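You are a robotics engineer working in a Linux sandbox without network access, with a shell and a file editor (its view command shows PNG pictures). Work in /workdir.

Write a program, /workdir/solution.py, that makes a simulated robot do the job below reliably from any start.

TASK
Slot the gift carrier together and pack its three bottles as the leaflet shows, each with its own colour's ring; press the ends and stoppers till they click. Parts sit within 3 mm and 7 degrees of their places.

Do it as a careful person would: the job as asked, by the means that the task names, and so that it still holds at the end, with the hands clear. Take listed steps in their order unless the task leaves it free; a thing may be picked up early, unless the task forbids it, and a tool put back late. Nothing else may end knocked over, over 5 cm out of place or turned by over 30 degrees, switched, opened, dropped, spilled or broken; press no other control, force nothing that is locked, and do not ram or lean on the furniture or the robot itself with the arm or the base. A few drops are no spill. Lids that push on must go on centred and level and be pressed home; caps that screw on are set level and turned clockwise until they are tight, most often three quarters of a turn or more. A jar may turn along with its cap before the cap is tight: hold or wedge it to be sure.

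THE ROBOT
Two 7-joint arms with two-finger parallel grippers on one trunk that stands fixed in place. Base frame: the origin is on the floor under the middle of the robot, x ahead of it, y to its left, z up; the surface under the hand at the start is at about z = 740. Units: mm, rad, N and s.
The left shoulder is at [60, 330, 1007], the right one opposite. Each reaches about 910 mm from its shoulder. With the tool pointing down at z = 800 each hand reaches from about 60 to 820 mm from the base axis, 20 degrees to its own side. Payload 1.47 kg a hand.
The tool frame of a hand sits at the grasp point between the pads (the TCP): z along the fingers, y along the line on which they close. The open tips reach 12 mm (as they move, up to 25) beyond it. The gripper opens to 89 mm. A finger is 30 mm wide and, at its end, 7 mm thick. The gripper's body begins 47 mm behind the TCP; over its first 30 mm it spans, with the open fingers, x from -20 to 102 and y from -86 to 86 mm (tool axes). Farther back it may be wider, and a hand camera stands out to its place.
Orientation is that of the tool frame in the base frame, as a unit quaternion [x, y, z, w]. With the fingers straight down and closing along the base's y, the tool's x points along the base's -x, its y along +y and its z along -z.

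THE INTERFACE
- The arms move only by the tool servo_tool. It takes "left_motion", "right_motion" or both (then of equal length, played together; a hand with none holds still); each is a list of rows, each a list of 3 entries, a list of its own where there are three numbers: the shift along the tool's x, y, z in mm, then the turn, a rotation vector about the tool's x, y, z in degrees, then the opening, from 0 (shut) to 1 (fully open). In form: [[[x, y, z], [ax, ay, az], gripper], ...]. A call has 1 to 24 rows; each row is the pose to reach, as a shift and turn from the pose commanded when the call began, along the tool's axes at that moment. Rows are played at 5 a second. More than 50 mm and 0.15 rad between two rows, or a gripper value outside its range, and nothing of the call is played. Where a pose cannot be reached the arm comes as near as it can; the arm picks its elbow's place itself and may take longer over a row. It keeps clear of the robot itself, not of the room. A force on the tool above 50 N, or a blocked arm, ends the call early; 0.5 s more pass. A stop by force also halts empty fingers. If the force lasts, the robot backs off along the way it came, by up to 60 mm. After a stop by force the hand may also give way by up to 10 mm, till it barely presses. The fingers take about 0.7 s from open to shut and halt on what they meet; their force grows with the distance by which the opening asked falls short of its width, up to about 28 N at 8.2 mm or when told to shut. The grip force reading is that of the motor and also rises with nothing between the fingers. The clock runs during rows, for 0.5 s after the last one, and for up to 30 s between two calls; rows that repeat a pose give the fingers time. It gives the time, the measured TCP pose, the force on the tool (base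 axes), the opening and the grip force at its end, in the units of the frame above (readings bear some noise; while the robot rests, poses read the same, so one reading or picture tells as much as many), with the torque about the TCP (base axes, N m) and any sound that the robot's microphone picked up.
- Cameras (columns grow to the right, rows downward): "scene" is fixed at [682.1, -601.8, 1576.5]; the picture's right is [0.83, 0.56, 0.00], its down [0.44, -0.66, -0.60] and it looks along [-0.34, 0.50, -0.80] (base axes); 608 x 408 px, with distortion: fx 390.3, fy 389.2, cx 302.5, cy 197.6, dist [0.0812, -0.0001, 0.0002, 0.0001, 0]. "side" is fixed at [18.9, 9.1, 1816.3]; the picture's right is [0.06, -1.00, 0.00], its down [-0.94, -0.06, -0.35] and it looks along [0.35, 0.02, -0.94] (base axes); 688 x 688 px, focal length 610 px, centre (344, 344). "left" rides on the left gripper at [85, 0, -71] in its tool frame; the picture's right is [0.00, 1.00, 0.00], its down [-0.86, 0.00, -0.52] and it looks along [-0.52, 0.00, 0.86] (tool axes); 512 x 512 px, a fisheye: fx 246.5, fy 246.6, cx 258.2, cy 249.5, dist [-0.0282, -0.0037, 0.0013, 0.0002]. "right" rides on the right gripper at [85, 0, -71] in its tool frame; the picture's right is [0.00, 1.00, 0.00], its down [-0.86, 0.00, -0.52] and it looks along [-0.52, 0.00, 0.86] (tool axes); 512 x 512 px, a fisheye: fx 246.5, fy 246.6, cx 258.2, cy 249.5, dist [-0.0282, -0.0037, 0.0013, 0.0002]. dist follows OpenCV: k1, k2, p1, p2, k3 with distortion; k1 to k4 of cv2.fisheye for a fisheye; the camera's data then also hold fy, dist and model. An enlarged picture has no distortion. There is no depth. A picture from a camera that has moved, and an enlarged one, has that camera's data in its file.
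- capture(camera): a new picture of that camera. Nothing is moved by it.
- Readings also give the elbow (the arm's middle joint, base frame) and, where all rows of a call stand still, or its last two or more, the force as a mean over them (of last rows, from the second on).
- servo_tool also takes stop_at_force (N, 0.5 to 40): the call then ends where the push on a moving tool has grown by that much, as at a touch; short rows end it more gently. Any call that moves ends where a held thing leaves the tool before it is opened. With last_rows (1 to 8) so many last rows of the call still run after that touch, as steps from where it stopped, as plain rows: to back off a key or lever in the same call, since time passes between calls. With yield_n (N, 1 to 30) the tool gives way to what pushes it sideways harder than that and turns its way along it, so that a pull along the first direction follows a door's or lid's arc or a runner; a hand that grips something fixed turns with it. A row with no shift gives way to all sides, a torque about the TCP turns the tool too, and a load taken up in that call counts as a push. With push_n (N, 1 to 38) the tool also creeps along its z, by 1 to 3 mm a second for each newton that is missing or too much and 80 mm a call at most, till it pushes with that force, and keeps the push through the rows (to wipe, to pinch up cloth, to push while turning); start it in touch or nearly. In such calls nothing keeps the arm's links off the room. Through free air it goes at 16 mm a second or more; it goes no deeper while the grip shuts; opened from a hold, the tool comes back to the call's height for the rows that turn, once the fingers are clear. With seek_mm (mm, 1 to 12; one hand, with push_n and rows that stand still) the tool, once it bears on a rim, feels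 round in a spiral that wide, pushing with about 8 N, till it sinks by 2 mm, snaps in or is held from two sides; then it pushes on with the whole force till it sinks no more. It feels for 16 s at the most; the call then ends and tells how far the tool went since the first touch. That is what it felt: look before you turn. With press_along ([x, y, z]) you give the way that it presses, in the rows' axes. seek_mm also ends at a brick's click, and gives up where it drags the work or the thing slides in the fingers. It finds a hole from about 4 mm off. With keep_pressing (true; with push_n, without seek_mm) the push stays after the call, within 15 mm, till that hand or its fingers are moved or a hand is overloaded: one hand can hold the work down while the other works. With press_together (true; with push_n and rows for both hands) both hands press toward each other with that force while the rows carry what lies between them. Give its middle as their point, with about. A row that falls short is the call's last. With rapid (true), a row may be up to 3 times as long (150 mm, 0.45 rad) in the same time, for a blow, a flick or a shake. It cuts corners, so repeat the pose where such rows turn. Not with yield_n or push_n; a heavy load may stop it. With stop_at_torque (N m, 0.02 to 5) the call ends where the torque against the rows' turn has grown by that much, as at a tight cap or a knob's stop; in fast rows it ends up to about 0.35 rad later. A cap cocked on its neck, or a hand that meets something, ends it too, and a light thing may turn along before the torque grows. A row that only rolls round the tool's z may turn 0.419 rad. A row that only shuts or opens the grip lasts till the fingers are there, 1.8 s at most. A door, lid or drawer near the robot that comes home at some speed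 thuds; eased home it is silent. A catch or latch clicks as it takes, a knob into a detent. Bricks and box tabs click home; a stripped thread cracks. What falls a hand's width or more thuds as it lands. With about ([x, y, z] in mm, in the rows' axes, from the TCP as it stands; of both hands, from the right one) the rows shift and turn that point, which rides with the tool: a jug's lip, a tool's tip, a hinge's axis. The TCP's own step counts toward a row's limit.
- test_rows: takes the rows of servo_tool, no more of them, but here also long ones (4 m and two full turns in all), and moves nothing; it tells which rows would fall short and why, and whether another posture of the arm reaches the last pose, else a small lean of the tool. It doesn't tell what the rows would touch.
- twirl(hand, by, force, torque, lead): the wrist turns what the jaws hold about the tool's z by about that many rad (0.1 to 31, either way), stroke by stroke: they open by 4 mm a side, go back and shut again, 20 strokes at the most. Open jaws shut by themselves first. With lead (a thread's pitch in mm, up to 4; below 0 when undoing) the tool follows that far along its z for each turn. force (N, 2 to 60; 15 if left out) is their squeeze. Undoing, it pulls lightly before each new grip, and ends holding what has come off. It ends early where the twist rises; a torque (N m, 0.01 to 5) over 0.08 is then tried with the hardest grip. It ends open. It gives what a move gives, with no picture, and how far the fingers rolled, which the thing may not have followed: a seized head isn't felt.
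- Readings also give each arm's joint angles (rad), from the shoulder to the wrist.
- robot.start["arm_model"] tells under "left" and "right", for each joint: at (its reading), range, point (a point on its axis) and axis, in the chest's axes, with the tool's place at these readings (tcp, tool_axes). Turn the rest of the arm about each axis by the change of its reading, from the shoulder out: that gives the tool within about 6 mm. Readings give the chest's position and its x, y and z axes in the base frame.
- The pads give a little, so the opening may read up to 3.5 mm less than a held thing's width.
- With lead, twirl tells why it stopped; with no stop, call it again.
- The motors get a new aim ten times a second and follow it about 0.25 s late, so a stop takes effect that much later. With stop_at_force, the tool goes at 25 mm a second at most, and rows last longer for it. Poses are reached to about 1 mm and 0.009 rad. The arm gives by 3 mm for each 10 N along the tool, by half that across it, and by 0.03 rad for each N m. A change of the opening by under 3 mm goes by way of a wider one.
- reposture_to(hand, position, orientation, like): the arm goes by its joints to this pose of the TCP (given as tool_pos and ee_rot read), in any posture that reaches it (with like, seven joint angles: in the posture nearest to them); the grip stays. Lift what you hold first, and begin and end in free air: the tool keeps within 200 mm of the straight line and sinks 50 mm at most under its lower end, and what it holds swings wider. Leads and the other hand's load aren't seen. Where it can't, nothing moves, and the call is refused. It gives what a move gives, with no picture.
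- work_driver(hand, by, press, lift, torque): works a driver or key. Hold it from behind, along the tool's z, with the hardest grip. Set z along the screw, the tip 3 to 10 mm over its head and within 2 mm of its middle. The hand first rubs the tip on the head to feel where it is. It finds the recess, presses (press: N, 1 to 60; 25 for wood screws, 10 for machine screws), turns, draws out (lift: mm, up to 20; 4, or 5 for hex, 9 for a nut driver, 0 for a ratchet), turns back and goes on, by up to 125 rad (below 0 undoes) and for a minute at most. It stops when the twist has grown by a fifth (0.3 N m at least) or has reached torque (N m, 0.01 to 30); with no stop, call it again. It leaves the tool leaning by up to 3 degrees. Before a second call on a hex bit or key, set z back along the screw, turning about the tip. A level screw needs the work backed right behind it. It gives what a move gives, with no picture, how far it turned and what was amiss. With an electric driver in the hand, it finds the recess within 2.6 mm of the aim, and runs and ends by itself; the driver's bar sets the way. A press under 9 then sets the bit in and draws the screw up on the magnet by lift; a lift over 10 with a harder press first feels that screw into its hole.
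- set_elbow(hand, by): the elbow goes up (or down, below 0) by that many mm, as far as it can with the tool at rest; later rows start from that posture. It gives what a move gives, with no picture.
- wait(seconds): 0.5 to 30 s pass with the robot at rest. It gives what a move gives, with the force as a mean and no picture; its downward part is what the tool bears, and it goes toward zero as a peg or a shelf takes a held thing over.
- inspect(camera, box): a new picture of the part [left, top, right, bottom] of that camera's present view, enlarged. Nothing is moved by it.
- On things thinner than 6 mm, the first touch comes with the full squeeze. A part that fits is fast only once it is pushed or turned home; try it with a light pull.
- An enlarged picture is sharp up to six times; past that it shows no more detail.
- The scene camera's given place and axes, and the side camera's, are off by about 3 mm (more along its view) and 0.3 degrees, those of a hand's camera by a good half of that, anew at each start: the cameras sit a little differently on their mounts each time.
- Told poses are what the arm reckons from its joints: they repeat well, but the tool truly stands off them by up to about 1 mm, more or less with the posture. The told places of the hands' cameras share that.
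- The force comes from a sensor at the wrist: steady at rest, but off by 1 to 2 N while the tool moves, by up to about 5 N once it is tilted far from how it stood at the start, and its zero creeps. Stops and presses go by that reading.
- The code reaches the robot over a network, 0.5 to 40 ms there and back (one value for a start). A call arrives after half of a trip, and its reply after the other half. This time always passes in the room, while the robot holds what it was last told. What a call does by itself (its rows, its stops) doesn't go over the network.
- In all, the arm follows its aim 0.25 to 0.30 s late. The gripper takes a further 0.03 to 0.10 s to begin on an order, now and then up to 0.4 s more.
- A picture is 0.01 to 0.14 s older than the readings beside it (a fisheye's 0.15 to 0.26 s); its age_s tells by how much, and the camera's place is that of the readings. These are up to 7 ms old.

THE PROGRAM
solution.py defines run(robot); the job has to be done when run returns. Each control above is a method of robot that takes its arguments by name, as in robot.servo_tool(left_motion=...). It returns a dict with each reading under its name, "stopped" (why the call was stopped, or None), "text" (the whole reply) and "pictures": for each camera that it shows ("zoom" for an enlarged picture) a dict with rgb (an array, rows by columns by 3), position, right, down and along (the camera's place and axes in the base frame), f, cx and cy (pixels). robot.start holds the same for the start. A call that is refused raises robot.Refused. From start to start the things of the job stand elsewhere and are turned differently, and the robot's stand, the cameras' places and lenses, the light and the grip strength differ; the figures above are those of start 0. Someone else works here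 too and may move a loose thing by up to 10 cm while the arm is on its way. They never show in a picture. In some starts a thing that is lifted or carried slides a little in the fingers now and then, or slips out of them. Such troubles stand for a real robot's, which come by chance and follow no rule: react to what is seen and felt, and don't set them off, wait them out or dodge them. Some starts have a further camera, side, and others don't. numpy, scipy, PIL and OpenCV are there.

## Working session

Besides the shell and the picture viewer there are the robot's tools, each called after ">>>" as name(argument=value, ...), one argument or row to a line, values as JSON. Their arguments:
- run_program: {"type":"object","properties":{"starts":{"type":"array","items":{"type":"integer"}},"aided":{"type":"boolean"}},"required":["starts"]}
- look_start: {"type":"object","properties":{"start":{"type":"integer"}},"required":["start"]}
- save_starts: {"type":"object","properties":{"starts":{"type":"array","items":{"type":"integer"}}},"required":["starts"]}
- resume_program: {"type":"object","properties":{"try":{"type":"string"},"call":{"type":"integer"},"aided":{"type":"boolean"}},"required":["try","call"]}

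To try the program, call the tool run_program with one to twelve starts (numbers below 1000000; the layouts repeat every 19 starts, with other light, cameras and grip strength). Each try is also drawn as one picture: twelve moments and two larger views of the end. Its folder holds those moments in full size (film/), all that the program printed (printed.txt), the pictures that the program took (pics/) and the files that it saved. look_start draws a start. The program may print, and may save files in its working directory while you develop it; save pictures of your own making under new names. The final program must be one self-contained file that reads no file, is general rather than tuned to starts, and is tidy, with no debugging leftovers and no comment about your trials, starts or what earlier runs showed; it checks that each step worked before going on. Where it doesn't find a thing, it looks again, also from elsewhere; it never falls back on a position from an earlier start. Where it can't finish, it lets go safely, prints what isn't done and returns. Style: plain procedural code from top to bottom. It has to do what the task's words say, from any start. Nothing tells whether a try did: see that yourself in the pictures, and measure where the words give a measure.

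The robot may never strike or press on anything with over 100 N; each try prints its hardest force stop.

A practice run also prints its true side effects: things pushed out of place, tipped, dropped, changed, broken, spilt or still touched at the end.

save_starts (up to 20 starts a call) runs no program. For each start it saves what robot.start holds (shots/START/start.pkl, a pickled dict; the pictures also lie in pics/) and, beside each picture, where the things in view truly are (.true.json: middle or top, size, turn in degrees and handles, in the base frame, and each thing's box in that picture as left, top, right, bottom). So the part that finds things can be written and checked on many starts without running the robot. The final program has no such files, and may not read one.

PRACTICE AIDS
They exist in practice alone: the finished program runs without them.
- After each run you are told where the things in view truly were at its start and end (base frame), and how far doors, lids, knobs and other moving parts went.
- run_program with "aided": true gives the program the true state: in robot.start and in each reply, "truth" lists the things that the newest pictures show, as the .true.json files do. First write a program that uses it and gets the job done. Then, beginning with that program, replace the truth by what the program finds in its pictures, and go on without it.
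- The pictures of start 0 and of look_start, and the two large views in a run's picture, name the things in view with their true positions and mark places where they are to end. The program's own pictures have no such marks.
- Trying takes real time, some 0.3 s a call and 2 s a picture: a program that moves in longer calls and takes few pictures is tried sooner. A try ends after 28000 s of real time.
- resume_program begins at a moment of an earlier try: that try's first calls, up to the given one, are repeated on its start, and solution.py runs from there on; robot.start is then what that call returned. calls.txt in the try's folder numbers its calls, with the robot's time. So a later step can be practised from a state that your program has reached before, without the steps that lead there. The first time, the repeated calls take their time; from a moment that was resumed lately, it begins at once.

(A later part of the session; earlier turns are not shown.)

```bash
cd /workdir; ls; wc -l src/*.py; cat mk.sh; cat lg.sh; cat dev/hooks.py
```

```text
__pycache__
dev
lg.sh
mk.sh
mont.py
pics
runs
shots
solution.py
src
start0
tt.py
v
  316 src/a_shapes.py
  268 src/b_vision.py
  120 src/c_find.py
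  320 src/d_plan.py
  243 src/e_move.py
  239 src/f_work.py
  204 src/g_job.py
 1710 total
#!/bin/bash
# mk.sh [final | extra files]
cd /workdir
if [ "$1" = final ]; then cat src/*.py | grep -v '#dev$' > solution.py
else cat src/*.py dev/hooks.py "$@" > solution.py; fi
python3 -m py_compile solution.py && wc -l solution.py
#!/bin/bash
# lg.sh START [all]  : newest log of that start
d=$(ls -d /workdir/runs/*_start$1 | tail -1)
if [ -z "$2" ]; then grep -v '^    \. [^!]*$' $d/log.txt | grep -v '^  find\|^world' | sed 's/ lag \[[^]]*\]//; s/stopped in row.*/STOP/; s/  */ /g' | tr -d "'" | cut -c1-200; else sed 's/stopped in row.*/STOP/; s/  */ /g' $d/log.txt | tr -d "'"| cut -c1-220; fi
import time, pickle
np.set_printoptions(suppress=True, precision=2, linewidth=250)
LOG = open('log.txt', 'w'); VIEWS = []; T0 = time.time(); NCALL = [0]
def log(*a): print(*a, file=LOG, flush=True)
def at(t):
    p = t['pose']; lean = np.degrees(np.arccos(min(1, p[2, 2])))
    return f"({p[0,3]:.1f},{p[1,3]:.1f},{p[2,3]:.1f}" + ('' if t['kind'] in ROUND else f",{yaw_of(p):.1f}") + (f",L{lean:.1f})" if lean > .3 else ')')
def logcall(cell, h, rows, limits, lag):
    r = cell['reply']; x = [l[:110] for l in r['text'].split('\n') if l and not l.startswith(('left_', 'right_', 'chest', 'clock', 'left joints', 'right joints'))]
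    log(f"    . {r['clock']:.0f} {h[0]} n{len(rows)}", *[f'{k[-5:]}={v}' for k, v in limits.items()], np.array(r[h + '_tool_pos']), 'lag', lag.round(1), 'F', np.array(r[h + '_force']), 'w', r[h + '_grip_width'], *(['!'] + x if x else []))
def keepview(v, w):
    VIEWS.append(dict({k: v[k] for k in ('hand', 'tool', 'pose', 'focal', 'centre', 'dist', 'model', 'table')}, w=w)); v['n'] = len(VIEWS) - 1
    pickle.dump(VIEWS, open('views.pkl', 'wb'))
def shot(cell, v, tag=''):
    VIEWS[v['n']]['things'] = [dict(t) for t in cell['things']]; VIEWS[v['n']]['tag'] = tag; VIEWS[v['n']]['table'] = v['table']
    pickle.dump(VIEWS, open('views.pkl', 'wb'))
def told(cell, t):
    L = [u for u in cell['reply'].get('truth', []) if u['name'].endswith(t['kind'])]
    if not L: return ''
    m = middle_of(t)[0]; u = min(L, key=lambda u: np.linalg.norm(m - u['centre']))
    return 'err ' + str((m - u['centre']).round(1)) + (f" tilt {u['tilt']}" if u['tilt'] else '')
```

```bash
cd /workdir; cat src/g_job.py
```

```text
# ---------------------------------------------------------------- making room

BAR_ROLLED = shift(z=13) @ turn(x=48) @ shift(z=-8)


def put_down(cell, hand, seat):
    """Sets the held thing down at the seat, by touch, and leaves it there."""
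    thing = cell["held"][hand]
    goal, rolled = seat @ thing["grip"], seat[2, 2] < 0.9
    arrived = fly(cell, hand, shift(z=35) @ goal) and still_held(cell, hand)
    if arrived:
        move(cell, hand, shift(z=6) @ goal, stride=6.0, stop_at_force=6)
        move(cell, hand, shift(z=0 if rolled else -3) @ goal, stride=1.0, stop_at_force=2.5)
    if arrived and rolled:
        cell["held"][hand], thing["state"] = None, "loose"
        set_fingers(cell, hand, GRIPS[thing["kind"]][0] + 4)
        move(cell, hand, cell["aim"][hand] @ shift(z=-14), shift(z=40) @ cell["aim"][hand] @ shift(z=-30), stride=4.0)
    elif arrived:
        let_go(cell, hand, "loose")
        thing["pose"] = standing(*thing["pose"][:2, 3], seat[2, 3], yaw_of(thing["pose"]))
    return arrived


def set_aside(cell, thing, later=None, floors=()):
    """Moves a thing to a free spot, from which it can go to its place in the later world if one is given."""
    on_edge = thing["kind"] == "bar" and thing["pose"][2, 2] < 0.5
    taken, floors = thing, list(floors) + of_kind(cell["things"], "floor")
    if on_edge:
        taken = new_thing("bar on edge", "dark", standing(*middle_of(thing)[0] - 8 * UP, yaw_of(thing["pose"])))
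    world = dict(cell, things=[taken if other is thing else other for other in cell["things"]])
    for spot in free_spots(cell, thing, thing["kind"], floors):
        lies = [turn(z=angle) @ BAR_ROLLED for angle in (0, 180)] if on_edge else [np.eye(4)]
        plans = [plan_move(world, taken, {"pose": spot @ lie, "gate": 35 * lie[2, :3], "drops": [0.0]}) for lie in lies]
        plan = min(filter(None, plans), key=lambda plan: plan["cost"], default=None)
        if plan and later:
            moved = dict(thing, pose=spot)
            others = [other for other in later[0]["things"] if other.get("real", other) is not thing]
            plan = plan_move(dict(later[0], things=others + [moved]), moved, later[1]) and plan
        if plan:
            log('ASIDE', thing["kind"], at(thing), spot[:3, 3], {k: plan[k] for k in ('hand', 'tilt', 'along', 'turn', 'opening')})  #dev
            cell["things"] = world["things"]
            done = pick(cell, taken, plan) and put_down(cell, plan["hand"], plan["seat"])
            if on_edge and any(other is taken for other in cell["things"]):
                find_again(cell, taken)
            return done
    return False


def free_ways(cell, thing, things, lengths):
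    """Straight ways along which the thing could slide among the things, with the room at their ends."""
    maps = room_maps(dict(cell, things=things), [thing])
    for length, angle in product(lengths, range(0, 360, 30)):
        way = thing["pose"][:3, :3] @ turn(z=angle)[:3, 0] * length * [1, 1, 0]
        rooms = [room_on_ground(cell, maps, thing["kind"], shift(*way * part) @ thing["pose"])
                 for part in spaced(0.15, 1, 6 / length)]
        if min(rooms) >= 0:
            yield way, rooms[-1]


def drag(cell, thing, way):
    """Draws a flat thing along the table under the shut fingertips."""
    maps, top = room_maps(cell, [thing]), top_of(thing["kind"]) + finger_reach(0.0)
    options = [(max(station_cost(maps, hand, shift(*way * part) @ thing["pose"] @ tool_over((0, 0, top), heading),
                                 hand_points(0.0)) for part in (0, 0.5, 1)), hand, heading)
               for hand, heading in product(HANDS, range(0, 360, 90 if thing["kind"] == "floor" else 180))]
    cost, hand, heading = min(options)
    press, cell["opening"][hand] = tool_over((0, 0, top), heading), 0.0
    log('DRAG', thing["kind"], at(thing), way, cost, hand, heading)  #dev
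    if cost == np.inf or not travel(cell, hand, shift(z=90) @ thing["pose"] @ press):
        return False
    if sighted(cell, [thing], [look(cell, hand, outline_of(thing))], (2.5, 2.5, 1, 0.1, 0.1, 1.5)):
        move(cell, hand, shift(z=12) @ thing["pose"] @ press)
        move(cell, hand, shift(z=-3) @ thing["pose"] @ press, stride=2.0, stop_at_force=4)
        move(cell, hand, shift(*way) @ cell["aim"][hand], stride=4.0, push_n=7)
        cell["aim"][hand], thing["pose"] = tool_pose(cell, hand), shift(*way) @ thing["pose"]
        move(cell, hand, shift(z=90) @ cell["aim"][hand], rest=2)
        if sighted(cell, [thing], [look(cell, hand, outline_of(thing))], (5, 5, 0.5, 0.1, 0.1, 4)):
            return True
    return find_again(cell, thing)


def move_floor(cell):
    """Draws the floor to where every part can be fitted, after clearing the way."""
    floor = of_kind(cell["things"], "floor")[0]
    fixed = [thing for thing in cell["things"] if thing["kind"] not in GRIPS]
    loose = [thing for thing in cell["things"] if thing["kind"] in GRIPS]
    options = []
    for way, _ in free_ways(cell, floor, fixed, (30, 55, 90)):
        sweep = [dict(floor, pose=shift(*way * part) @ floor["pose"]) for part in (0.3, 0.65, 1)]
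        blockers = [thing for thing in loose if min(distance_to_carrier(at_, outline_of(thing)) for at_ in sweep) < 12]
        options.append((np.linalg.norm(sweep[-1]["pose"][:2, 3] - [470, 20]) + 40 * len(blockers), way, sweep, blockers))
    for _, way, sweep, blockers in sorted(options, key=lambda option: option[0])[:6]:
        rest = [thing for thing in cell["things"] if not any(thing is other for other in blockers + [floor])]
        if all(can_place(world, thing["kind"], place) for world, thing, place in rehearse(dict(cell, things=rest + sweep[-1:]))):
            return all(set_aside(cell, thing, floors=sweep) for thing in blockers) and drag(cell, floor, way)
    return False


def make_room(cell):
    """Moves one thing that would be in the way later on, or out of reach by then; False if there is none."""
    floor = of_kind(cell["things"], "floor")[0]
    loose = sorted((thing for thing in cell["things"] if thing["kind"] in GRIPS),
                   key=lambda thing: distance_to_carrier(floor, outline_of(thing)))
    if loose and distance_to_carrier(floor, outline_of(loose[0])) < 1.5:
        set_aside(cell, loose[0])
        return True
    for world, thing, place in rehearse(cell):
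        log('SNAG', thing["kind"], at(thing))  #dev
        if not can_place(world, thing["kind"], place):
            for blocker in loose[:4]:
                rest = [other for other in world["things"] if other["real"] is not blocker or other["state"] == "set"]
                if can_place(dict(world, things=rest), thing["kind"], place):
                    set_aside(cell, blocker)
                    return True
            return move_floor(cell)
        if thing["pose"][2, 2] > 0.9 and not can_take(world, thing) and can_take(cell, thing["real"]):
            set_aside(cell, thing["real"], (world, place))
            return True
    return False


def make_handy(cell, thing, place):
    """Brings a thing that cannot go to its place in one grip to where it can."""
    if thing["kind"] == "bar" and thing["pose"][2, 2] > 0.9 and not can_take(cell, thing):
        ways = list(free_ways(cell, thing, cell["things"], (25, 45)))
        return bool(ways) and drag(cell, thing, max(ways, key=lambda way: way[1] - np.linalg.norm(way[0]) / 20)[0])
    return set_aside(cell, thing, (cell, place))


# ---------------------------------------------------------------- the job

def bring_and_fit(cell, hand, plan, seat, gate):
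    """Takes the held part to the carrier and fits it; seat and gate are poses on the floor."""
    thing, floor = cell["held"][hand], of_kind(cell["things"], "floor")[0]
    anchor = anchor_for(cell, thing["kind"], seat)
    if thing["kind"] == "bar":
        done = thread_bar(cell, hand, seat)
    else:
        done = (fly(cell, hand, floor["pose"] @ gate @ thing["grip"], descend=False)
                and sight_carrier(cell, look(cell, hand, outline_of(floor)), 2.5)
                and move(cell, hand, floor["pose"] @ gate @ thing["grip"])
                and fit_part(cell, hand, anchor, inverse(anchor["seat"]) @ seat, plan["drop"]))
    if done:
        let_go(cell, hand, "set", floor["pose"][:3, :3] @ (gate - seat)[:3, 3] * [1, 1, 0] * (thing["kind"] != "bar"))
        thing.update(seat=seat, pose=anchor["pose"] @ inverse(anchor["seat"]) @ seat)
    return done


def install(cell, kind, colour, seat):
    """Fetches a part of that kind and colour and fits it at its seat on the floor."""
    for _ in range(5):
        plan, thing = plan_step(cell, kind, colour, seat)
        floor = of_kind(cell["things"], "floor")[0]
        if not thing:
            search_table(cell, [], kind)
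        elif not plan:
            make_handy(cell, thing, place_on_carrier(cell["things"], kind, seat))
        else:
            log('STEP', colour, kind, seat[:2, 3], plan["hand"], 'tilt', plan["tilt"], plan["along"], plan["opening"], plan["drop"], round(plan["cost"], 1), round(time.time() - T0))  #dev
            turned, gate = (inverse(floor["pose"]) @ plan[name] for name in ("seat", "gate"))
            if pick(cell, thing, plan):
                return bring_and_fit(cell, plan["hand"], plan, turned, gate)
    return False


def faults_of_carrier(cell):
    """Looks the carrier over from two sides; gives the parts that do not sit in their places."""
    floor, views = of_kind(cell["things"], "floor")[0], []
    for hand in HANDS:
        spot = floor["pose"][:3, 3] * [1, 1, 0] + 1060 * UP
        goal, cell["opening"][hand] = tool_over(spot, bearing_from(hand, spot), 45), WIDEST
        if travel(cell, hand, goal @ shift(-40, 0, -110)):
            views.append(look(cell, hand, np.concatenate([outline_of(part) for part in built_parts(cell)])))
    sighted(cell, built_parts(cell), views, (2, 2, 0.5, 0.1, 0.1, 1))
    faults = []
    for part in built_parts(cell)[1:]:
        seen = sighted(cell, [part], views, (1.2, 1.2, 2.0, 0.5, 0.5, 0.5))
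        if not seen or np.linalg.norm((part["pose"] - floor["pose"] @ part["seat"])[:3, 3]) > 3:
            faults.append(part)
    return faults


def run(robot):
    cell = new_cell(robot)
    survey(cell)
    steps = carrier_steps()
    if of_kind(cell["things"], "floor"):
        for _ in range(8):
            if not make_room(cell):
                break
        floor = of_kind(cell["things"], "floor")[0]
        if floor["pose"][1, 0] < 0:
            floor["pose"] = floor["pose"] @ turn(z=180)
        while steps and install(cell, *steps[0]):
            del steps[0]
    if steps:
        print("Not done:", ", ".join(name_of({"kind": kind, "colour": colour}) for kind, colour, _ in steps))
    else:
        for part in faults_of_carrier(cell):
            print("Not seen in its place:", name_of(part))
    for hand in HANDS:
        if not cell["held"][hand]:
            park(cell, hand)
    log('END', time.time() - T0)  #dev
```

```bash
cd /workdir; cat src/f_work.py
```

```text
# ---------------------------------------------------------------- keeping track

def built_parts(cell):
    return of_kind(cell["things"], "floor") + [thing for thing in cell["things"] if thing["state"] == "set"]


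def forget(cell, thing):
    cell["things"][:] = [other for other in cell["things"] if other is not thing]


def sighted(cell, group, views, spread, frame=None):
    """Measures the group, if the views show it near where it is believed to be."""
    before = [thing["pose"] for thing in group]
    met = measure(group, views, cell["things"], spread, frame)
    share = max(colour_share(thing, views, cell["things"]) for thing in group)
    log(f'   see v{views[-1]["n"]}', group[0]["kind"], len(group), f'met {met:.2f} share {share:.2f}', at(group[0]), untwist(inverse(before[0]) @ group[0]["pose"]).round(1), told(cell, group[0]))  #dev
    shot(cell, views[-1])  #dev
    if met > 0.4 and share > 0.3:
        return True
    for thing, pose in zip(group, before):
        thing["pose"] = pose
    return False


def find_again(cell, thing):
    """Looks for a thing that is not where it was: first near by, then over the whole table."""
    x, y, _ = thing["pose"][:3, 3]
    forget(cell, thing)
    cell["unseen"] = 900.0
    views = look_down_at(cell, x + 30, y + 70) + look_down_at(cell, x + 30, y - 70)
    found = search_table(cell, views, thing["kind"].split()[0])
    cell["unseen"] = TABLE
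    return found


def sight_carrier(cell, view, spread):
    parts = built_parts(cell)
    floor = parts[0]["pose"]
    levelled = standing(*floor[:2, 3], (floor[2, 3] + TABLE) / 2, yaw_of(floor)) @ inverse(floor)
    for part in parts:
        part["pose"] = levelled @ part["pose"]
    return sighted(cell, parts, [view], (spread, spread, 0.5, 0.1, 0.1, spread / 2))


def sight_held(cell, hand, view):
    """Measures how the held thing sits in the fingers; it may have slid or swung between them."""
    thing, trials = cell["held"][hand], []
    frame = view["tool"] @ shift(z=10)
    for spread, bonus in (((0.6, 0.3, 0.6, 0.2, 0.4, 0.2), 0.06), ((2.5, 0.4, 3.5, 0.4, 3.0, 0.4), 0.0)):
        follow_hand(cell, hand)
        trials.append((measure([thing], [view], cell["things"], spread, frame) + bonus, thing["pose"]))
    met, pose = max(trials, key=lambda trial: trial[0])
    log(f'   held v{view["n"]}', thing["kind"], np.array([t[0] for t in trials]), *[untwist(inverse(frame) @ t[1] @ thing["grip"] @ shift(z=10)).round(1) for t in trials])  #dev
    if met > 0.4:
        thing["grip"] = inverse(pose) @ view["tool"]
    follow_hand(cell, hand)
    shot(cell, view)  #dev


def still_held(cell, hand):
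    return -3.8 < grip_width(cell, hand) - GRIPS[cell["held"][hand]["kind"]][0] < 2.5


# ---------------------------------------------------------------- taking and letting go

def top_of(kind):
    solids = SHAPES[kind]["solids"]
    return (solids[:, 2] + solids[:, 5]).max()


def let_go(cell, hand, state, aside=np.zeros(3)):
    """Opens the fingers a little and draws them up off the thing."""
    thing = cell["held"][hand]
    width, tips, _ = GRIPS[thing["kind"]]
    cell["held"][hand], thing["state"] = None, state
    set_fingers(cell, hand, width + (5.5 if thing["kind"] == "divider" else 7))
    clear = shift(z=top_of(thing["kind"]) - tips + 14) @ cell["aim"][hand]
    move(cell, hand, clear, clear, shift(*aside) @ clear, stride=12.0, rest=0)


def pick(cell, thing, plan):
    """Looks at the thing twice on the way down, grips it and lifts it; True if it is held."""
    hand, kind = plan["hand"], thing["kind"]
    width, tips, _ = GRIPS[kind]
    hold, above = turn(z=plan["turn"]) @ plan["grip"], shift(z=top_of(kind) - tips + 16)
    cell["opening"][hand] = plan["opening"]
    if not travel(cell, hand, above @ thing["pose"] @ hold, descend=False):
        return False
    views = []
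    for radius, spread in ((100, 2.5), (35 if kind in ROUND else 60, 1.2)):
        if views and not move(cell, hand, above @ thing["pose"] @ hold, rest=2):
            return False
        spot = carry(thing["pose"] @ turn(z=plan["turn"]), (plan["along"], 0, tips))
        views.append(look(cell, hand, np.r_[around(spot, radius), [spot + above[:3, 3], spot - tips * UP]]))
        turning = 0.05 if kind in ROUND else spread / 2
        if not sighted(cell, [thing], views, (spread, spread, 1.0, 0.1, 0.3 if kind == "bar" else 0.1, turning)):
            find_again(cell, thing)
            return False
    goal = thing["pose"] @ hold
    if move(cell, hand, above @ goal, goal, stride=8.0, stop_at_force=7):
        set_fingers(cell, hand, 0.0)
        slack = untwist(inverse(goal) @ tool_pose(cell, hand)) * [1, 0, 1, 0, 1, 0]
        cell["held"][hand] = thing
        thing.update(state="held", grip=plan["grip"] @ twist(slack))
        if still_held(cell, hand):
            move(cell, hand, shift(z=28) @ cell["aim"][hand], stride=5.0, stop_at_force=20)
        if still_held(cell, hand):
            return True
    cell["held"][hand], thing["state"] = None, "loose"
    set_fingers(cell, hand, plan["opening"])
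    move(cell, hand, above @ goal)
    return False


# ---------------------------------------------------------------- fitting parts
# For each kind: how far above its seat it meets a rim, the play along and across it,
# the force that counts as a touch, and the force that seats it.

FITS = {"end": (11.0, 1.8, 0.6, 4.0, 16.0), "side": (50.0, 2.2, 2.2, 7.0, 11.0), "divider": (40.0, 2.2, 2.2, 6.0, 10.0),
        "bottle": (69.5, 2.0, 2.0, 4.0, 8.0), "ring": (42.0, 1.8, 1.8, 3.0, 3.0), "stopper": (12.0, 1.3, 1.3, 4.0, 16.0),
        "peg": (18.0, 1.0, 1.0, 3.0, 4.0)}
CLICKING = ("end", "stopper")


def nudge(vector, point, pivot):
    """The motion that takes the point along by the vector: a shift, or a turn about the pivot."""
    if pivot is None:
        return shift(*vector)
    lever = point - pivot
    return shift(*pivot) @ turn(*np.degrees(np.cross(lever, vector) / (lever @ lever))) @ shift(*-pivot)


def feel_in(cell, hand, touch, tip, axes, play_, force, pivot=None, tries=8):
    """Tries the likeliest spots for an opening until the tip goes in.

    At the tool pose touch, the tip (tool frame) is believed to be at the opening's mouth.
    The axes are two directions across the opening and the way in.
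    """
    offsets = np.stack(np.meshgrid(*[np.arange(-20, 21) / 4] * 2, indexing="ij"), -1)
    square = (offsets ** 2).sum(2)
    belief = np.exp(-square / 2 / 0.6 ** 2) + 0.04 * np.exp(-square / 2 / 1.8 ** 2)
    mouth, back = carry(touch, tip), shift(*-3 * axes[2])
    for _ in range(tries):
        chance = gaussian_filter(belief, np.array(play_) * 3, mode="constant")
        wanted = offsets.reshape(-1, 2)[chance.argmax()]
        ready = back @ nudge(wanted @ axes[:2], mouth, pivot) @ touch
        move(cell, hand, ready, stride=12.0)
        for _ in range(3):
            miss = wanted - axes[:2] @ (carry(tool_pose(cell, hand), tip) - mouth)
            if (np.abs(miss) < np.maximum(0.3, np.array(play_) * 0.4)).all():
                break
            move(cell, hand, nudge(miss @ axes[:2], mouth, pivot) @ cell["aim"][hand])
        ready = cell["aim"][hand]
        move(cell, hand, shift(*8 * axes[2]) @ ready, stride=2.0, stop_at_force=force)
        reached = axes @ (carry(tool_pose(cell, hand), tip) - mouth)
        log('   feel', wanted, reached)  #dev
        if not still_held(cell, hand):
            return False
        if reached[2] > 2.8:
            return True
        fitting = np.clip(0.5 + (play_ - np.abs(offsets - reached[:2])) / 0.8, 0, 1).prod(2)
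        belief *= 1 - 0.9 * fitting
        move(cell, hand, shift(*-(reached[2] + 3) * axes[2]) @ cell["aim"][hand], rest=0)
    return False


def fit_part(cell, hand, anchor, seat, drop):
    """Lowers the held part into its seat on the anchor; True once it is home."""
    thing = cell["held"][hand]
    height, *play_, light, firm = FITS[thing["kind"]]
    for _ in range(4):
        move(cell, hand, anchor["pose"] @ seat @ shift(z=height + 7) @ thing["grip"], stride=15.0, rest=2)
        mouth = carry(anchor["pose"] @ seat, height * UP)
        view = look(cell, hand, np.r_[around(mouth, 30 if anchor["kind"] != "floor" else 65), outline_of(thing)])
        sight_carrier(cell, view, 1.0)
        if anchor["kind"] == "bottle":
            sighted(cell, [anchor], [view], (0.7, 0.7, 0.4, 0.5, 0.5, 0.05))
        if anchor["kind"] == "bar":
            sighted(cell, [anchor], [view], (1.0, 0.6, 0.5, 0.1, 0.2, 0.3))
        sight_held(cell, hand, view)
        home = anchor["pose"] @ seat
        tip, axes = inverse(thing["grip"])[:3, 3], (home[:3, :3] * [1, 1, -1]).T
        if feel_in(cell, hand, home @ shift(z=height) @ thing["grip"], tip, axes, play_, light, tries=5):
            beyond = -drop if drop else 2.5 + firm / 3
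            to_go = axes[2] @ (home[:3, 3] - thing["pose"][:3, 3])
            cell["clicked"] = False
            move(cell, hand, shift(*(to_go + beyond) * axes[2]) @ cell["aim"][hand], stride=4.0, stop_at_force=firm)
            to_go = axes[2] @ (home[:3, 3] - thing["pose"][:3, 3])
            log('   home?', round(to_go, 1), cell["clicked"])  #dev
            if to_go < drop + 2.2 or thing["kind"] in CLICKING and cell["clicked"]:
                return True
            move(cell, hand, shift(*(to_go - height - 7) * axes[2]) @ cell["aim"][hand], stride=5.0, stop_at_force=12)
        if not still_held(cell, hand):
            break
    return False


def thread_bar(cell, hand, seat):
    """Passes the held bar through the holes of both ends; True once it lies centred."""
    bar, floor = cell["held"][hand], of_kind(cell["things"], "floor")[0]
    tail = np.sign(bar["grip"][0, 3])
    if not fly(cell, hand, floor["pose"] @ seat @ shift(60 * tail, 0, 50) @ bar["grip"]):
        return False
    view = look(cell, hand)
    if not sight_carrier(cell, view, 2.0):
        return False
    sight_held(cell, hand, view)
    home = floor["pose"] @ seat
    axes = np.array([home[:3, 1], home[:3, 2], -tail * home[:3, 0]])
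    tip = carry(inverse(bar["grip"]), (-120 * tail, 0, 6))
    if not fly(cell, hand, home @ shift(234 * tail) @ bar["grip"]):
        return False
    first = home @ shift(219 * tail) @ bar["grip"]
    if not feel_in(cell, hand, first, tip, axes, (1.8, 0.7), 3.0, first[:3, 3], tries=14):
        return False
    hole = carry(home, (94.5 * tail, 0, 6))
    entered = tool_pose(cell, hand)
    level = shift(*(184 - axes[2] @ (entered - first)[:3, 3]) * axes[2]) @ entered
    if not move(cell, hand, level, stride=5.0, stop_at_force=4):
        return False
    if not feel_in(cell, hand, shift(*5 * axes[2]) @ level, tip, axes, (1.8, 0.7), 3.0, hole, tries=14):
        return False
    for _ in range(3):
        to_go = axes[2] @ (home[:3, 3] - bar["pose"][:3, 3])
        log('   bar to go', round(to_go, 1))  #dev
        if abs(to_go) < 0.4:
            break
        move(cell, hand, shift(*to_go * axes[2]) @ cell["aim"][hand], stride=4.0, stop_at_force=5)
    return abs(axes[2] @ (home[:3, 3] - bar["pose"][:3, 3])) < 1.5


def anchor_for(cell, kind, seat):
    """The part on which one of this kind is seated."""
    parts = of_kind(built_parts(cell), {"ring": "bottle", "stopper": "bottle", "peg": "bar"}.get(kind, "floor"))
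    return min(parts, key=lambda part: abs(part["seat"][0, 3] - seat[0, 3]))
```

```bash
cd /workdir; cat src/d_plan.py
```

```text
# ---------------------------------------------------------------- room to move
# The room is a map of heights. Copy n of it has everything grown by n cells.

MAP_CORNER, MAP_SIZE = np.array([-200.0, -1000.0]), (750, 1000)
SKINS = {kind: surface_points(shape["solids"], 1.4) for kind, shape in SHAPES.items()}
LOADS = {kind: surface_points(shape["solids"], 12.0) for kind, shape in SHAPES.items()}
CRUISE = 915.0
FINGERS_DOWN = np.diag([1.0, -1.0, -1.0, 1.0])


def map_cells(points):
    return tuple(np.clip(np.round((points[..., :2] - MAP_CORNER) / GRID).astype(int), 0, np.array(MAP_SIZE) - 1).T)


def room_maps(cell, without=()):
    heights = np.full(MAP_SIZE, cell["unseen"], np.float32)
    for thing in cell["things"]:
        if thing["state"] != "held" and not any(thing is other for other in without):
            points = carry(thing["pose"], SKINS[thing["kind"]])
            np.maximum.at(heights, map_cells(points), points[:, 2].astype(np.float32))
    back, left = map_cells(cell["table"][[1, 3]])
    heights[back:], heights[:, left:] = 3000, 3000
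    for shoulder in SHOULDER.values():
        cv2.circle(heights, [int(index) for index in map_cells(shoulder)[::-1]], int(95 / GRID), 1150, -1)
    maps = [heights]
    for level in range(12):
        grown = cv2.dilate(maps[-1], cv2.getStructuringElement((cv2.MORPH_RECT, cv2.MORPH_CROSS)[level % 2], (3, 3)))
        maps.append(grown + np.float32(GRID / 4) * (grown > TRAY_FLOOR + 2))
    return np.array(maps)


def clearance(maps, points):
    rows, columns = map_cells(points)
    return GRID * ((points[:, 2] > maps[:, rows, columns]).all(1).sum() - 1)


@lru_cache(None)
def hand_points(*widths):
    solids = [hand_solids(width) for width in widths]
    points = np.concatenate([surface_points(solids[0][:6], 9.0)]
                            + [surface_points(each[[6, 7, 11, 12]], 4.0) for each in solids]
                            + [surface_points(each[[8, 9, 10, 13, 14, 15]], 8.0) for each in solids])
    return points[(points[:, 2] > -112) | (np.abs(points[:, 0]) > 30)]


def tool_over(point, heading, tilt=0.0):
    """The tool with its camera toward the heading and its fingers leaning that way by the tilt."""
    return standing(*point, heading) @ turn(y=-tilt) @ FINGERS_DOWN


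def bearing_from(hand, point):
    return np.degrees(np.arctan2(*(point[:2] - SHOULDER[hand][:2])[::-1]))


def arm_joints(hand, tool):
    """The wrist, the elbow at its highest, and how much farther the arm could stretch."""
    shoulder, fingers = SHOULDER[hand], tool[:3, 2]
    flange = tool[:3, 3] - 247 * fingers
    outward = (flange - shoulder) * [1, 1, 0]
    wrist = flange - 76 * unit(outward - outward @ fingers * fingers)
    span, line = np.linalg.norm(wrist - shoulder), unit(wrist - shoulder)
    along = (297.7 ** 2 - 351.2 ** 2 + span ** 2) / (2 * span)
    elbow = shoulder + along * line + np.sqrt(max(297.7 ** 2 - along ** 2, 0)) * unit(UP - line[2] * line)
    folded = min((wrist - shoulder) @ unit(outward) - 110, span - 120,
                 np.linalg.norm((flange - shoulder * [1, -1, 1])[:2]) - 270)
    return wrist, elbow, min(649 - span, folded)


def arm_points(hand, tool):
    wrist, elbow, _ = arm_joints(hand, tool)
    angles = np.arange(12) * np.pi / 6
    sleeve = np.concatenate([np.c_[42 * np.cos(angles), 42 * np.sin(angles), np.full(12, z)] for z in (-150, -200, -250)])
    outer = unit(np.cross(UP, wrist - SHOULDER[hand])) * OUTWARD[hand]
    parts, asides = np.meshgrid(np.linspace(0, 0.8, 10), [-55, -20, 20, 55, 90, 120])
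    drops = np.where(np.abs(asides) < 30, 55, 35)
    forearm = wrist + parts[..., None] * (elbow - wrist) + asides[..., None] * outer - drops[..., None] * UP
    points = np.concatenate([carry(tool, sleeve), forearm.reshape(-1, 3)])
    return points[np.linalg.norm((points - SHOULDER[hand])[:, :2], axis=1) > 130]


def height_needed(maps, hand, tool, points):
    """How high the tool must be to pass here, with these points that ride with it."""
    points = np.concatenate([carry(tool, points), arm_points(hand, tool)])
    return tool[2, 3] + (maps[-1][map_cells(points)] + 14 - points[:, 2]).max()


def at_height(pose, height):
    return shift(z=height - pose[2, 3]) @ pose


def station_cost(maps, hand, tool, points):
    """How awkward it is to hold the tool there; infinite where it cannot be."""
    wrist, elbow, spare = arm_joints(hand, tool)
    roll = abs(wrap(yaw_of(tool) - bearing_from(hand, tool[:3, 3] - 247 * tool[:3, 2])))
    if spare < 14 or roll > 152:
        return np.inf
    room, arm_room = clearance(maps, carry(tool, points)), clearance(maps, arm_points(hand, tool))
    if room < 2 or arm_room < 6:
        return np.inf
    bend = np.degrees(np.arccos(unit(wrist - elbow) @ tool[:3, 2]))
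    crossing = max(0.0, -OUTWARD[hand] * tool[1, 3]) / 250
    return 10 / room + 30 / arm_room + 40 / spare + (roll / 150) ** 4 + max(0.0, 28 - bend) / 8 + crossing


def route(maps, hand, start, goal, points, roll=None):
    """Poses that lead from start to goal, over everything and round the shoulder; None if there are none."""
    ends = []
    for pose in (start, goal):
        bearing = bearing_from(hand, pose[:3, 3])
        ends.append(np.r_[bearing, np.linalg.norm((pose[:3, 3] - SHOULDER[hand])[:2]), pose[2, 3],
                          wrap(yaw_of(pose) - bearing), untwist(turn(z=-yaw_of(pose)) @ pose @ FINGERS_DOWN)[3:]])
    if roll is not None:
        ends[0][3] = roll + wrap(ends[0][3] - roll)
    change = ends[1] - ends[0]
    best = np.inf, None
    for pull, lateness in product((0, 70, -70, 150, -150, 250), (1, 3, 1 / 3)):
        length = np.linalg.norm((goal - start)[:2, 3]) * 1.2 + 3 * abs(pull) + 4 * np.abs(change[3:]).max()
        poses = []
        for part in np.linspace(0, 1, int(length / 16) + 2):
            bearing, radius, height = ends[0][:3] + part * change[:3]
            turned = 1 - (1 - part) ** (1 / lateness) if lateness < 1 else part ** lateness
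            radius -= pull * min(1.0, 4 * part, 4 * (1 - part))
            heading, *lean = ends[0][3:] + turned * change[3:]
            poses.append(standing(*SHOULDER[hand][:2], height, bearing) @ standing(radius, 0, 0, heading)
                         @ turn(*lean) @ FINGERS_DOWN)
        needs = np.array([max(pose[2, 3], height_needed(maps, hand, pose, points)) for pose in poses])
        needs = np.maximum(needs, np.maximum(np.r_[needs[1:], 0], np.r_[0, needs[:-1]]))
        needs = np.minimum(np.maximum.accumulate(needs), np.maximum.accumulate(needs[::-1])[::-1])
        lowest = max(pose[2, 3] - carry(pose, points)[:, 2].min() for pose in (start, goal))
        for cruise in (CRUISE + lowest, CRUISE + lowest - 70, 0):
            raised = [at_height(pose, max(height, cruise)) for pose, height in zip(poses, needs)]
            spare = min(arm_joints(hand, pose)[2] for pose in raised)
            if spare > 20:
                break
        cost = 60 / spare + needs.max() / 200 + abs(pull) / 150 + 0.3 * (lateness != 1)
        if spare > 6 and cost < best[0]:
            best = cost, raised
        if spare > 40 and needs.max() < 1200:
            break
    return best[1]


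# ---------------------------------------------------------------- grips and places
# For each kind: its width, the height of the fingertips on it, and the places along it.

GRIPS = {"end": (9.0, 174.0, [0]), "side": (6.0, 24.0, [-23, -3]), "divider": (6.0, 24.0, [0]),
         "bottle": (26.0, 131.0, [0]), "ring": (46.0, 2.0, [0]), "stopper": (27.5, 13.5, [0]),
         "peg": (13.0, 23.0, [0]), "bar": (16.0, 2.0, [0, -45, 45, -90, 90]), "bar on edge": (12.0, 8.0, [0, -60, 60])}
TILTS = {0: 0.0, 14: 2.0, 27: 4.0, 38: 7.0, -14: 3.0, -27: 6.0}
BAR_TRAVEL = 236.0


def grip_pose(kind, along, tilt):
    """The tool in the thing's frame. A leaning finger's low corner stays near the same height."""
    width, tips, _ = GRIPS[kind]
    corner = np.sign(tilt) * min(10.0, abs(tilt) / 2) * (kind in ("ring", "stopper", "peg", "bar"))
    tips += (15.5 - abs(corner)) * np.sin(np.radians(abs(tilt))) * (corner != 0) * 0.8
    return tool_over((along, 0, tips), 0, tilt) @ shift(corner, 0, -finger_reach(width))


def turns_of(kind):
    return range(0, 360, 15 if kind in ROUND else 180)


def rise_cost(maps, hand, tool, points):
    spare = arm_joints(hand, at_height(tool, max(tool[2, 3] + 40, height_needed(maps, hand, tool, points))))[2]
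    return 15 / spare if spare > 8 else np.inf


def loaded_points(kind, grip):
    return np.concatenate([hand_points(GRIPS[kind][0])[::3], carry(inverse(grip), LOADS[kind])])


def best_pick(maps, hand, thing, grip):
    width, load, options = GRIPS[thing["kind"]][0], loaded_points(thing["kind"], grip), []
    for angle in turns_of(thing["kind"]):
        tool = thing["pose"] @ turn(z=angle) @ grip
        for gap, extra in ((16.0, 0.0), (8.0, 1.5)):
            cost = station_cost(maps, hand, tool, hand_points(width + gap, width)) + extra
            if cost < np.inf:
                options.append((cost + rise_cost(maps, hand, tool, load), {"turn": angle, "opening": width + gap}))
    return min(options, key=lambda option: option[0], default=(np.inf, None))


def best_place(maps, hand, kind, grip, place):
    """A place holds the thing's pose there, the gate's offset from that, and heights to let go at."""
    fingers, load, options = hand_points(GRIPS[kind][0] + 7), loaded_points(kind, grip), []
    for angle in turns_of(kind):
        seat = place["pose"] @ turn(z=angle)
        gate = shift(*(place["pose"][:3, :3] @ place["gate"])) @ seat
        if place.get("threaded"):
            stages = [seat @ shift(np.sign(grip[0, 3]) * back) for back in np.linspace(0, BAR_TRAVEL, 7)]
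            gate = stages[-1] @ shift(np.sign(grip[0, 3]) * 15)
            cost = max(station_cost(maps, hand, stage @ grip, fingers[fingers[:, 2] < -15]) for stage in stages)
            options.append((cost + rise_cost(maps, hand, gate @ grip, load), {"seat": seat, "gate": gate, "drop": 0}))
        for drop in place["drops"]:
            cost = station_cost(maps, hand, shift(z=drop) @ seat @ grip, fingers) + (drop - place["drops"][0]) / 10
            if cost < np.inf:
                cost += rise_cost(maps, hand, gate @ grip, load) + place.get("shun", np.zeros(3)) @ (seat @ grip)[:3, 0]
                options.append((cost, {"seat": seat, "gate": gate, "drop": drop}))
    return min(options, key=lambda option: option[0], default=(np.inf, None))


def plan_move(cell, thing, place):
    """The least awkward way to take the thing to the place in one grip, or None."""
    kind, maps, options = thing["kind"], room_maps(cell, [thing]), []
    place_maps = room_maps(cell, [thing] + place["beside"]) if place.get("beside") else maps
    for hand, along, tilt in product(HANDS, place.get("alongs", GRIPS[kind][2]), TILTS):
        if any(option["cost"] < TILTS[tilt] + 3.5 for option in options):
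            continue
        grip = grip_pose(kind, along, tilt)
        cost, pick = best_pick(maps, hand, thing, grip)
        if cost < np.inf:
            more, put = best_place(place_maps, hand, kind, grip, place)
            if more < np.inf:
                cost += more + TILTS[tilt] + abs(along) / 100
                options.append(dict(pick, **put, cost=cost, hand=hand, grip=grip, tilt=tilt, along=along))
    for plan in sorted(options, key=lambda option: option["cost"])[:8]:
        start = shift(z=30) @ thing["pose"] @ turn(z=plan["turn"]) @ plan["grip"]
        if route(maps, plan["hand"], start, plan["gate"] @ plan["grip"], loaded_points(kind, plan["grip"])):
            return plan
    return None


def can_take(cell, thing):
    maps = room_maps(cell, [thing])
    return any(best_pick(maps, hand, thing, grip_pose(thing["kind"], along, tilt))[0] < np.inf
               for tilt, along, hand in product(TILTS, GRIPS[thing["kind"]][2], HANDS))


def can_place(cell, kind, place):
    maps = room_maps(cell, place.get("beside", []))
    hands = HANDS[:1] if kind in ("end", "divider") else HANDS
    return any(best_place(maps, hand, kind, grip_pose(kind, along, tilt), place)[0] < np.inf
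               for tilt, along, hand in product(TILTS, place.get("alongs", GRIPS[kind][2]), hands))


def room_on_ground(cell, maps, kind, pose):
    """The room round such a thing if it stood there; below zero where it could not."""
    points = carry(pose, LOADS[kind][LOADS[kind][:, 2] < 13] * [1, 1, 0]) + 2.5 * UP
    near, _, right, _ = cell["table"]
    if points[:, 0].min() < near + 8 or points[:, 1].min() < right + 8 or maps[0][map_cells(points)].min() < pose[2, 3] - 3:
        return -GRID
    return clearance(maps, points)


def distance_to_carrier(floor, points):
    return np.linalg.norm(np.maximum(np.abs(carry(inverse(floor["pose"]), points)[:, :2]) - [112, 46], 0), axis=1).min()


def free_spots(cell, thing, kind, floors):
    """Places to set the thing down, away from the carrier, the handiest first."""
    maps, spots = room_maps(cell, [thing]), []
    near, _, right, left = cell["table"]
    apart = 130 if kind == "bottle" else 75
    for x, y, yaw in np.random.default_rng(0).uniform([max(near, 280), right, 0], [720, left - 130, 180], (5000, 3)):
        pose = standing(x, y, ground_under(cell["things"], (x, y, 0)), yaw)
        room = room_on_ground(cell, maps, kind, pose)
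        if room >= 16 and all(distance_to_carrier(floor, carry(pose, LOADS[kind])) > apart for floor in floors):
            spots.append((np.hypot(x - 480, 0.6 * y) + 12 * (24 - room), pose))
    chosen = []
    for _, pose in sorted(spots, key=lambda spot: spot[0]):
        if len(chosen) < 30 and all(np.linalg.norm((pose - other)[:2, 3]) > 35 for other in chosen):
            chosen.append(pose)
    return chosen


def carrier_steps():
    """Kind, colour and pose on the floor of each part, in the leaflet's order."""
    cells = dict(zip(BOTTLE_ORDER, (62.4, 0.0, -62.4)))
    outer_first = sorted(cells, key=lambda colour: -abs(cells[colour]))
    return ([("end", "light", standing(x, 0, 5, 90)) for x in (94.5, -94.5)]
            + [("side", "light", standing(0, y, 23.5)) for y in (31, -31)]
            + [("divider", "dark", standing(x, 0, 33.5, 90)) for x in (31.25, -31.25)]
            + [("bottle", colour, standing(cells[colour], 0, 16)) for colour in outer_first]
            + [("ring", colour, standing(cells[colour], 0, 124)) for colour in cells]
            + [("stopper", "dark", standing(x, 0, 154)) for x in cells.values()]
            + [("bar", "dark", standing(0, 0, 192))]
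            + [("peg", "green", standing(x, 0, 186)) for x in (106.6, -106.6)])


def place_on_carrier(things, kind, seat):
    floor = of_kind(things, "floor")[0]["pose"]
    inward = inverse(seat)[:3, :3] @ [-np.sign(seat[0, 3]), 0, 0]
    place = {"pose": floor @ seat, "gate": np.array([0.0, 0.0, 35.0]), "drops": [0.0]}
    if kind == "side":
        place["gate"] = np.array([0.0, 16 * np.sign(seat[1, 3]), 76.0])
    if kind == "divider":
        place.update(gate=31 * inward + 62 * UP, beside=[end for end in of_kind(things, "end") if end["state"] == "set"])
    if kind == "bottle":
        place["gate"] = 30 * inward + 95 * UP
    if kind == "ring":
        place.update(gate=8 * inward + 65 * UP, drops=[5.0, 12.0, 20.0])
    if kind == "bar":
        place.update(threaded=True, alongs=[-117, 117], drops=[])
    if kind == "peg":
        place.update(gate=45 * UP - 8 * inward, drops=[9.0, 11.5], shun=floor[:3, :3] @ inward)
    return place


def plan_step(cell, kind, colour, seat):
    """The best plan for a step, and the loose thing that it takes."""
    place = place_on_carrier(cell["things"], kind, seat)
    loose = [thing for thing in of_kind(cell["things"], kind, colour) if thing["state"] == "loose"]
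    plans = [(plan_move(cell, thing, place) if thing["pose"][2, 2] > 0.9 else None, thing) for thing in loose]
    return min(plans, key=lambda option: option[0]["cost"] if option[0] else np.inf, default=(None, None))


def rehearse(cell):
    """Goes through the job in thought. Yields each step that has no plan: its world, thing and place."""
    world = dict(cell, things=[dict(thing, real=thing) for thing in cell["things"]])
    for kind, colour, seat in carrier_steps():
        plan, thing = plan_step(world, kind, colour, seat)
        place = place_on_carrier(world["things"], kind, seat)
        if thing and not plan:
            yield world, thing, place
        if thing:
            thing.update(pose=place["pose"], state="set")
```

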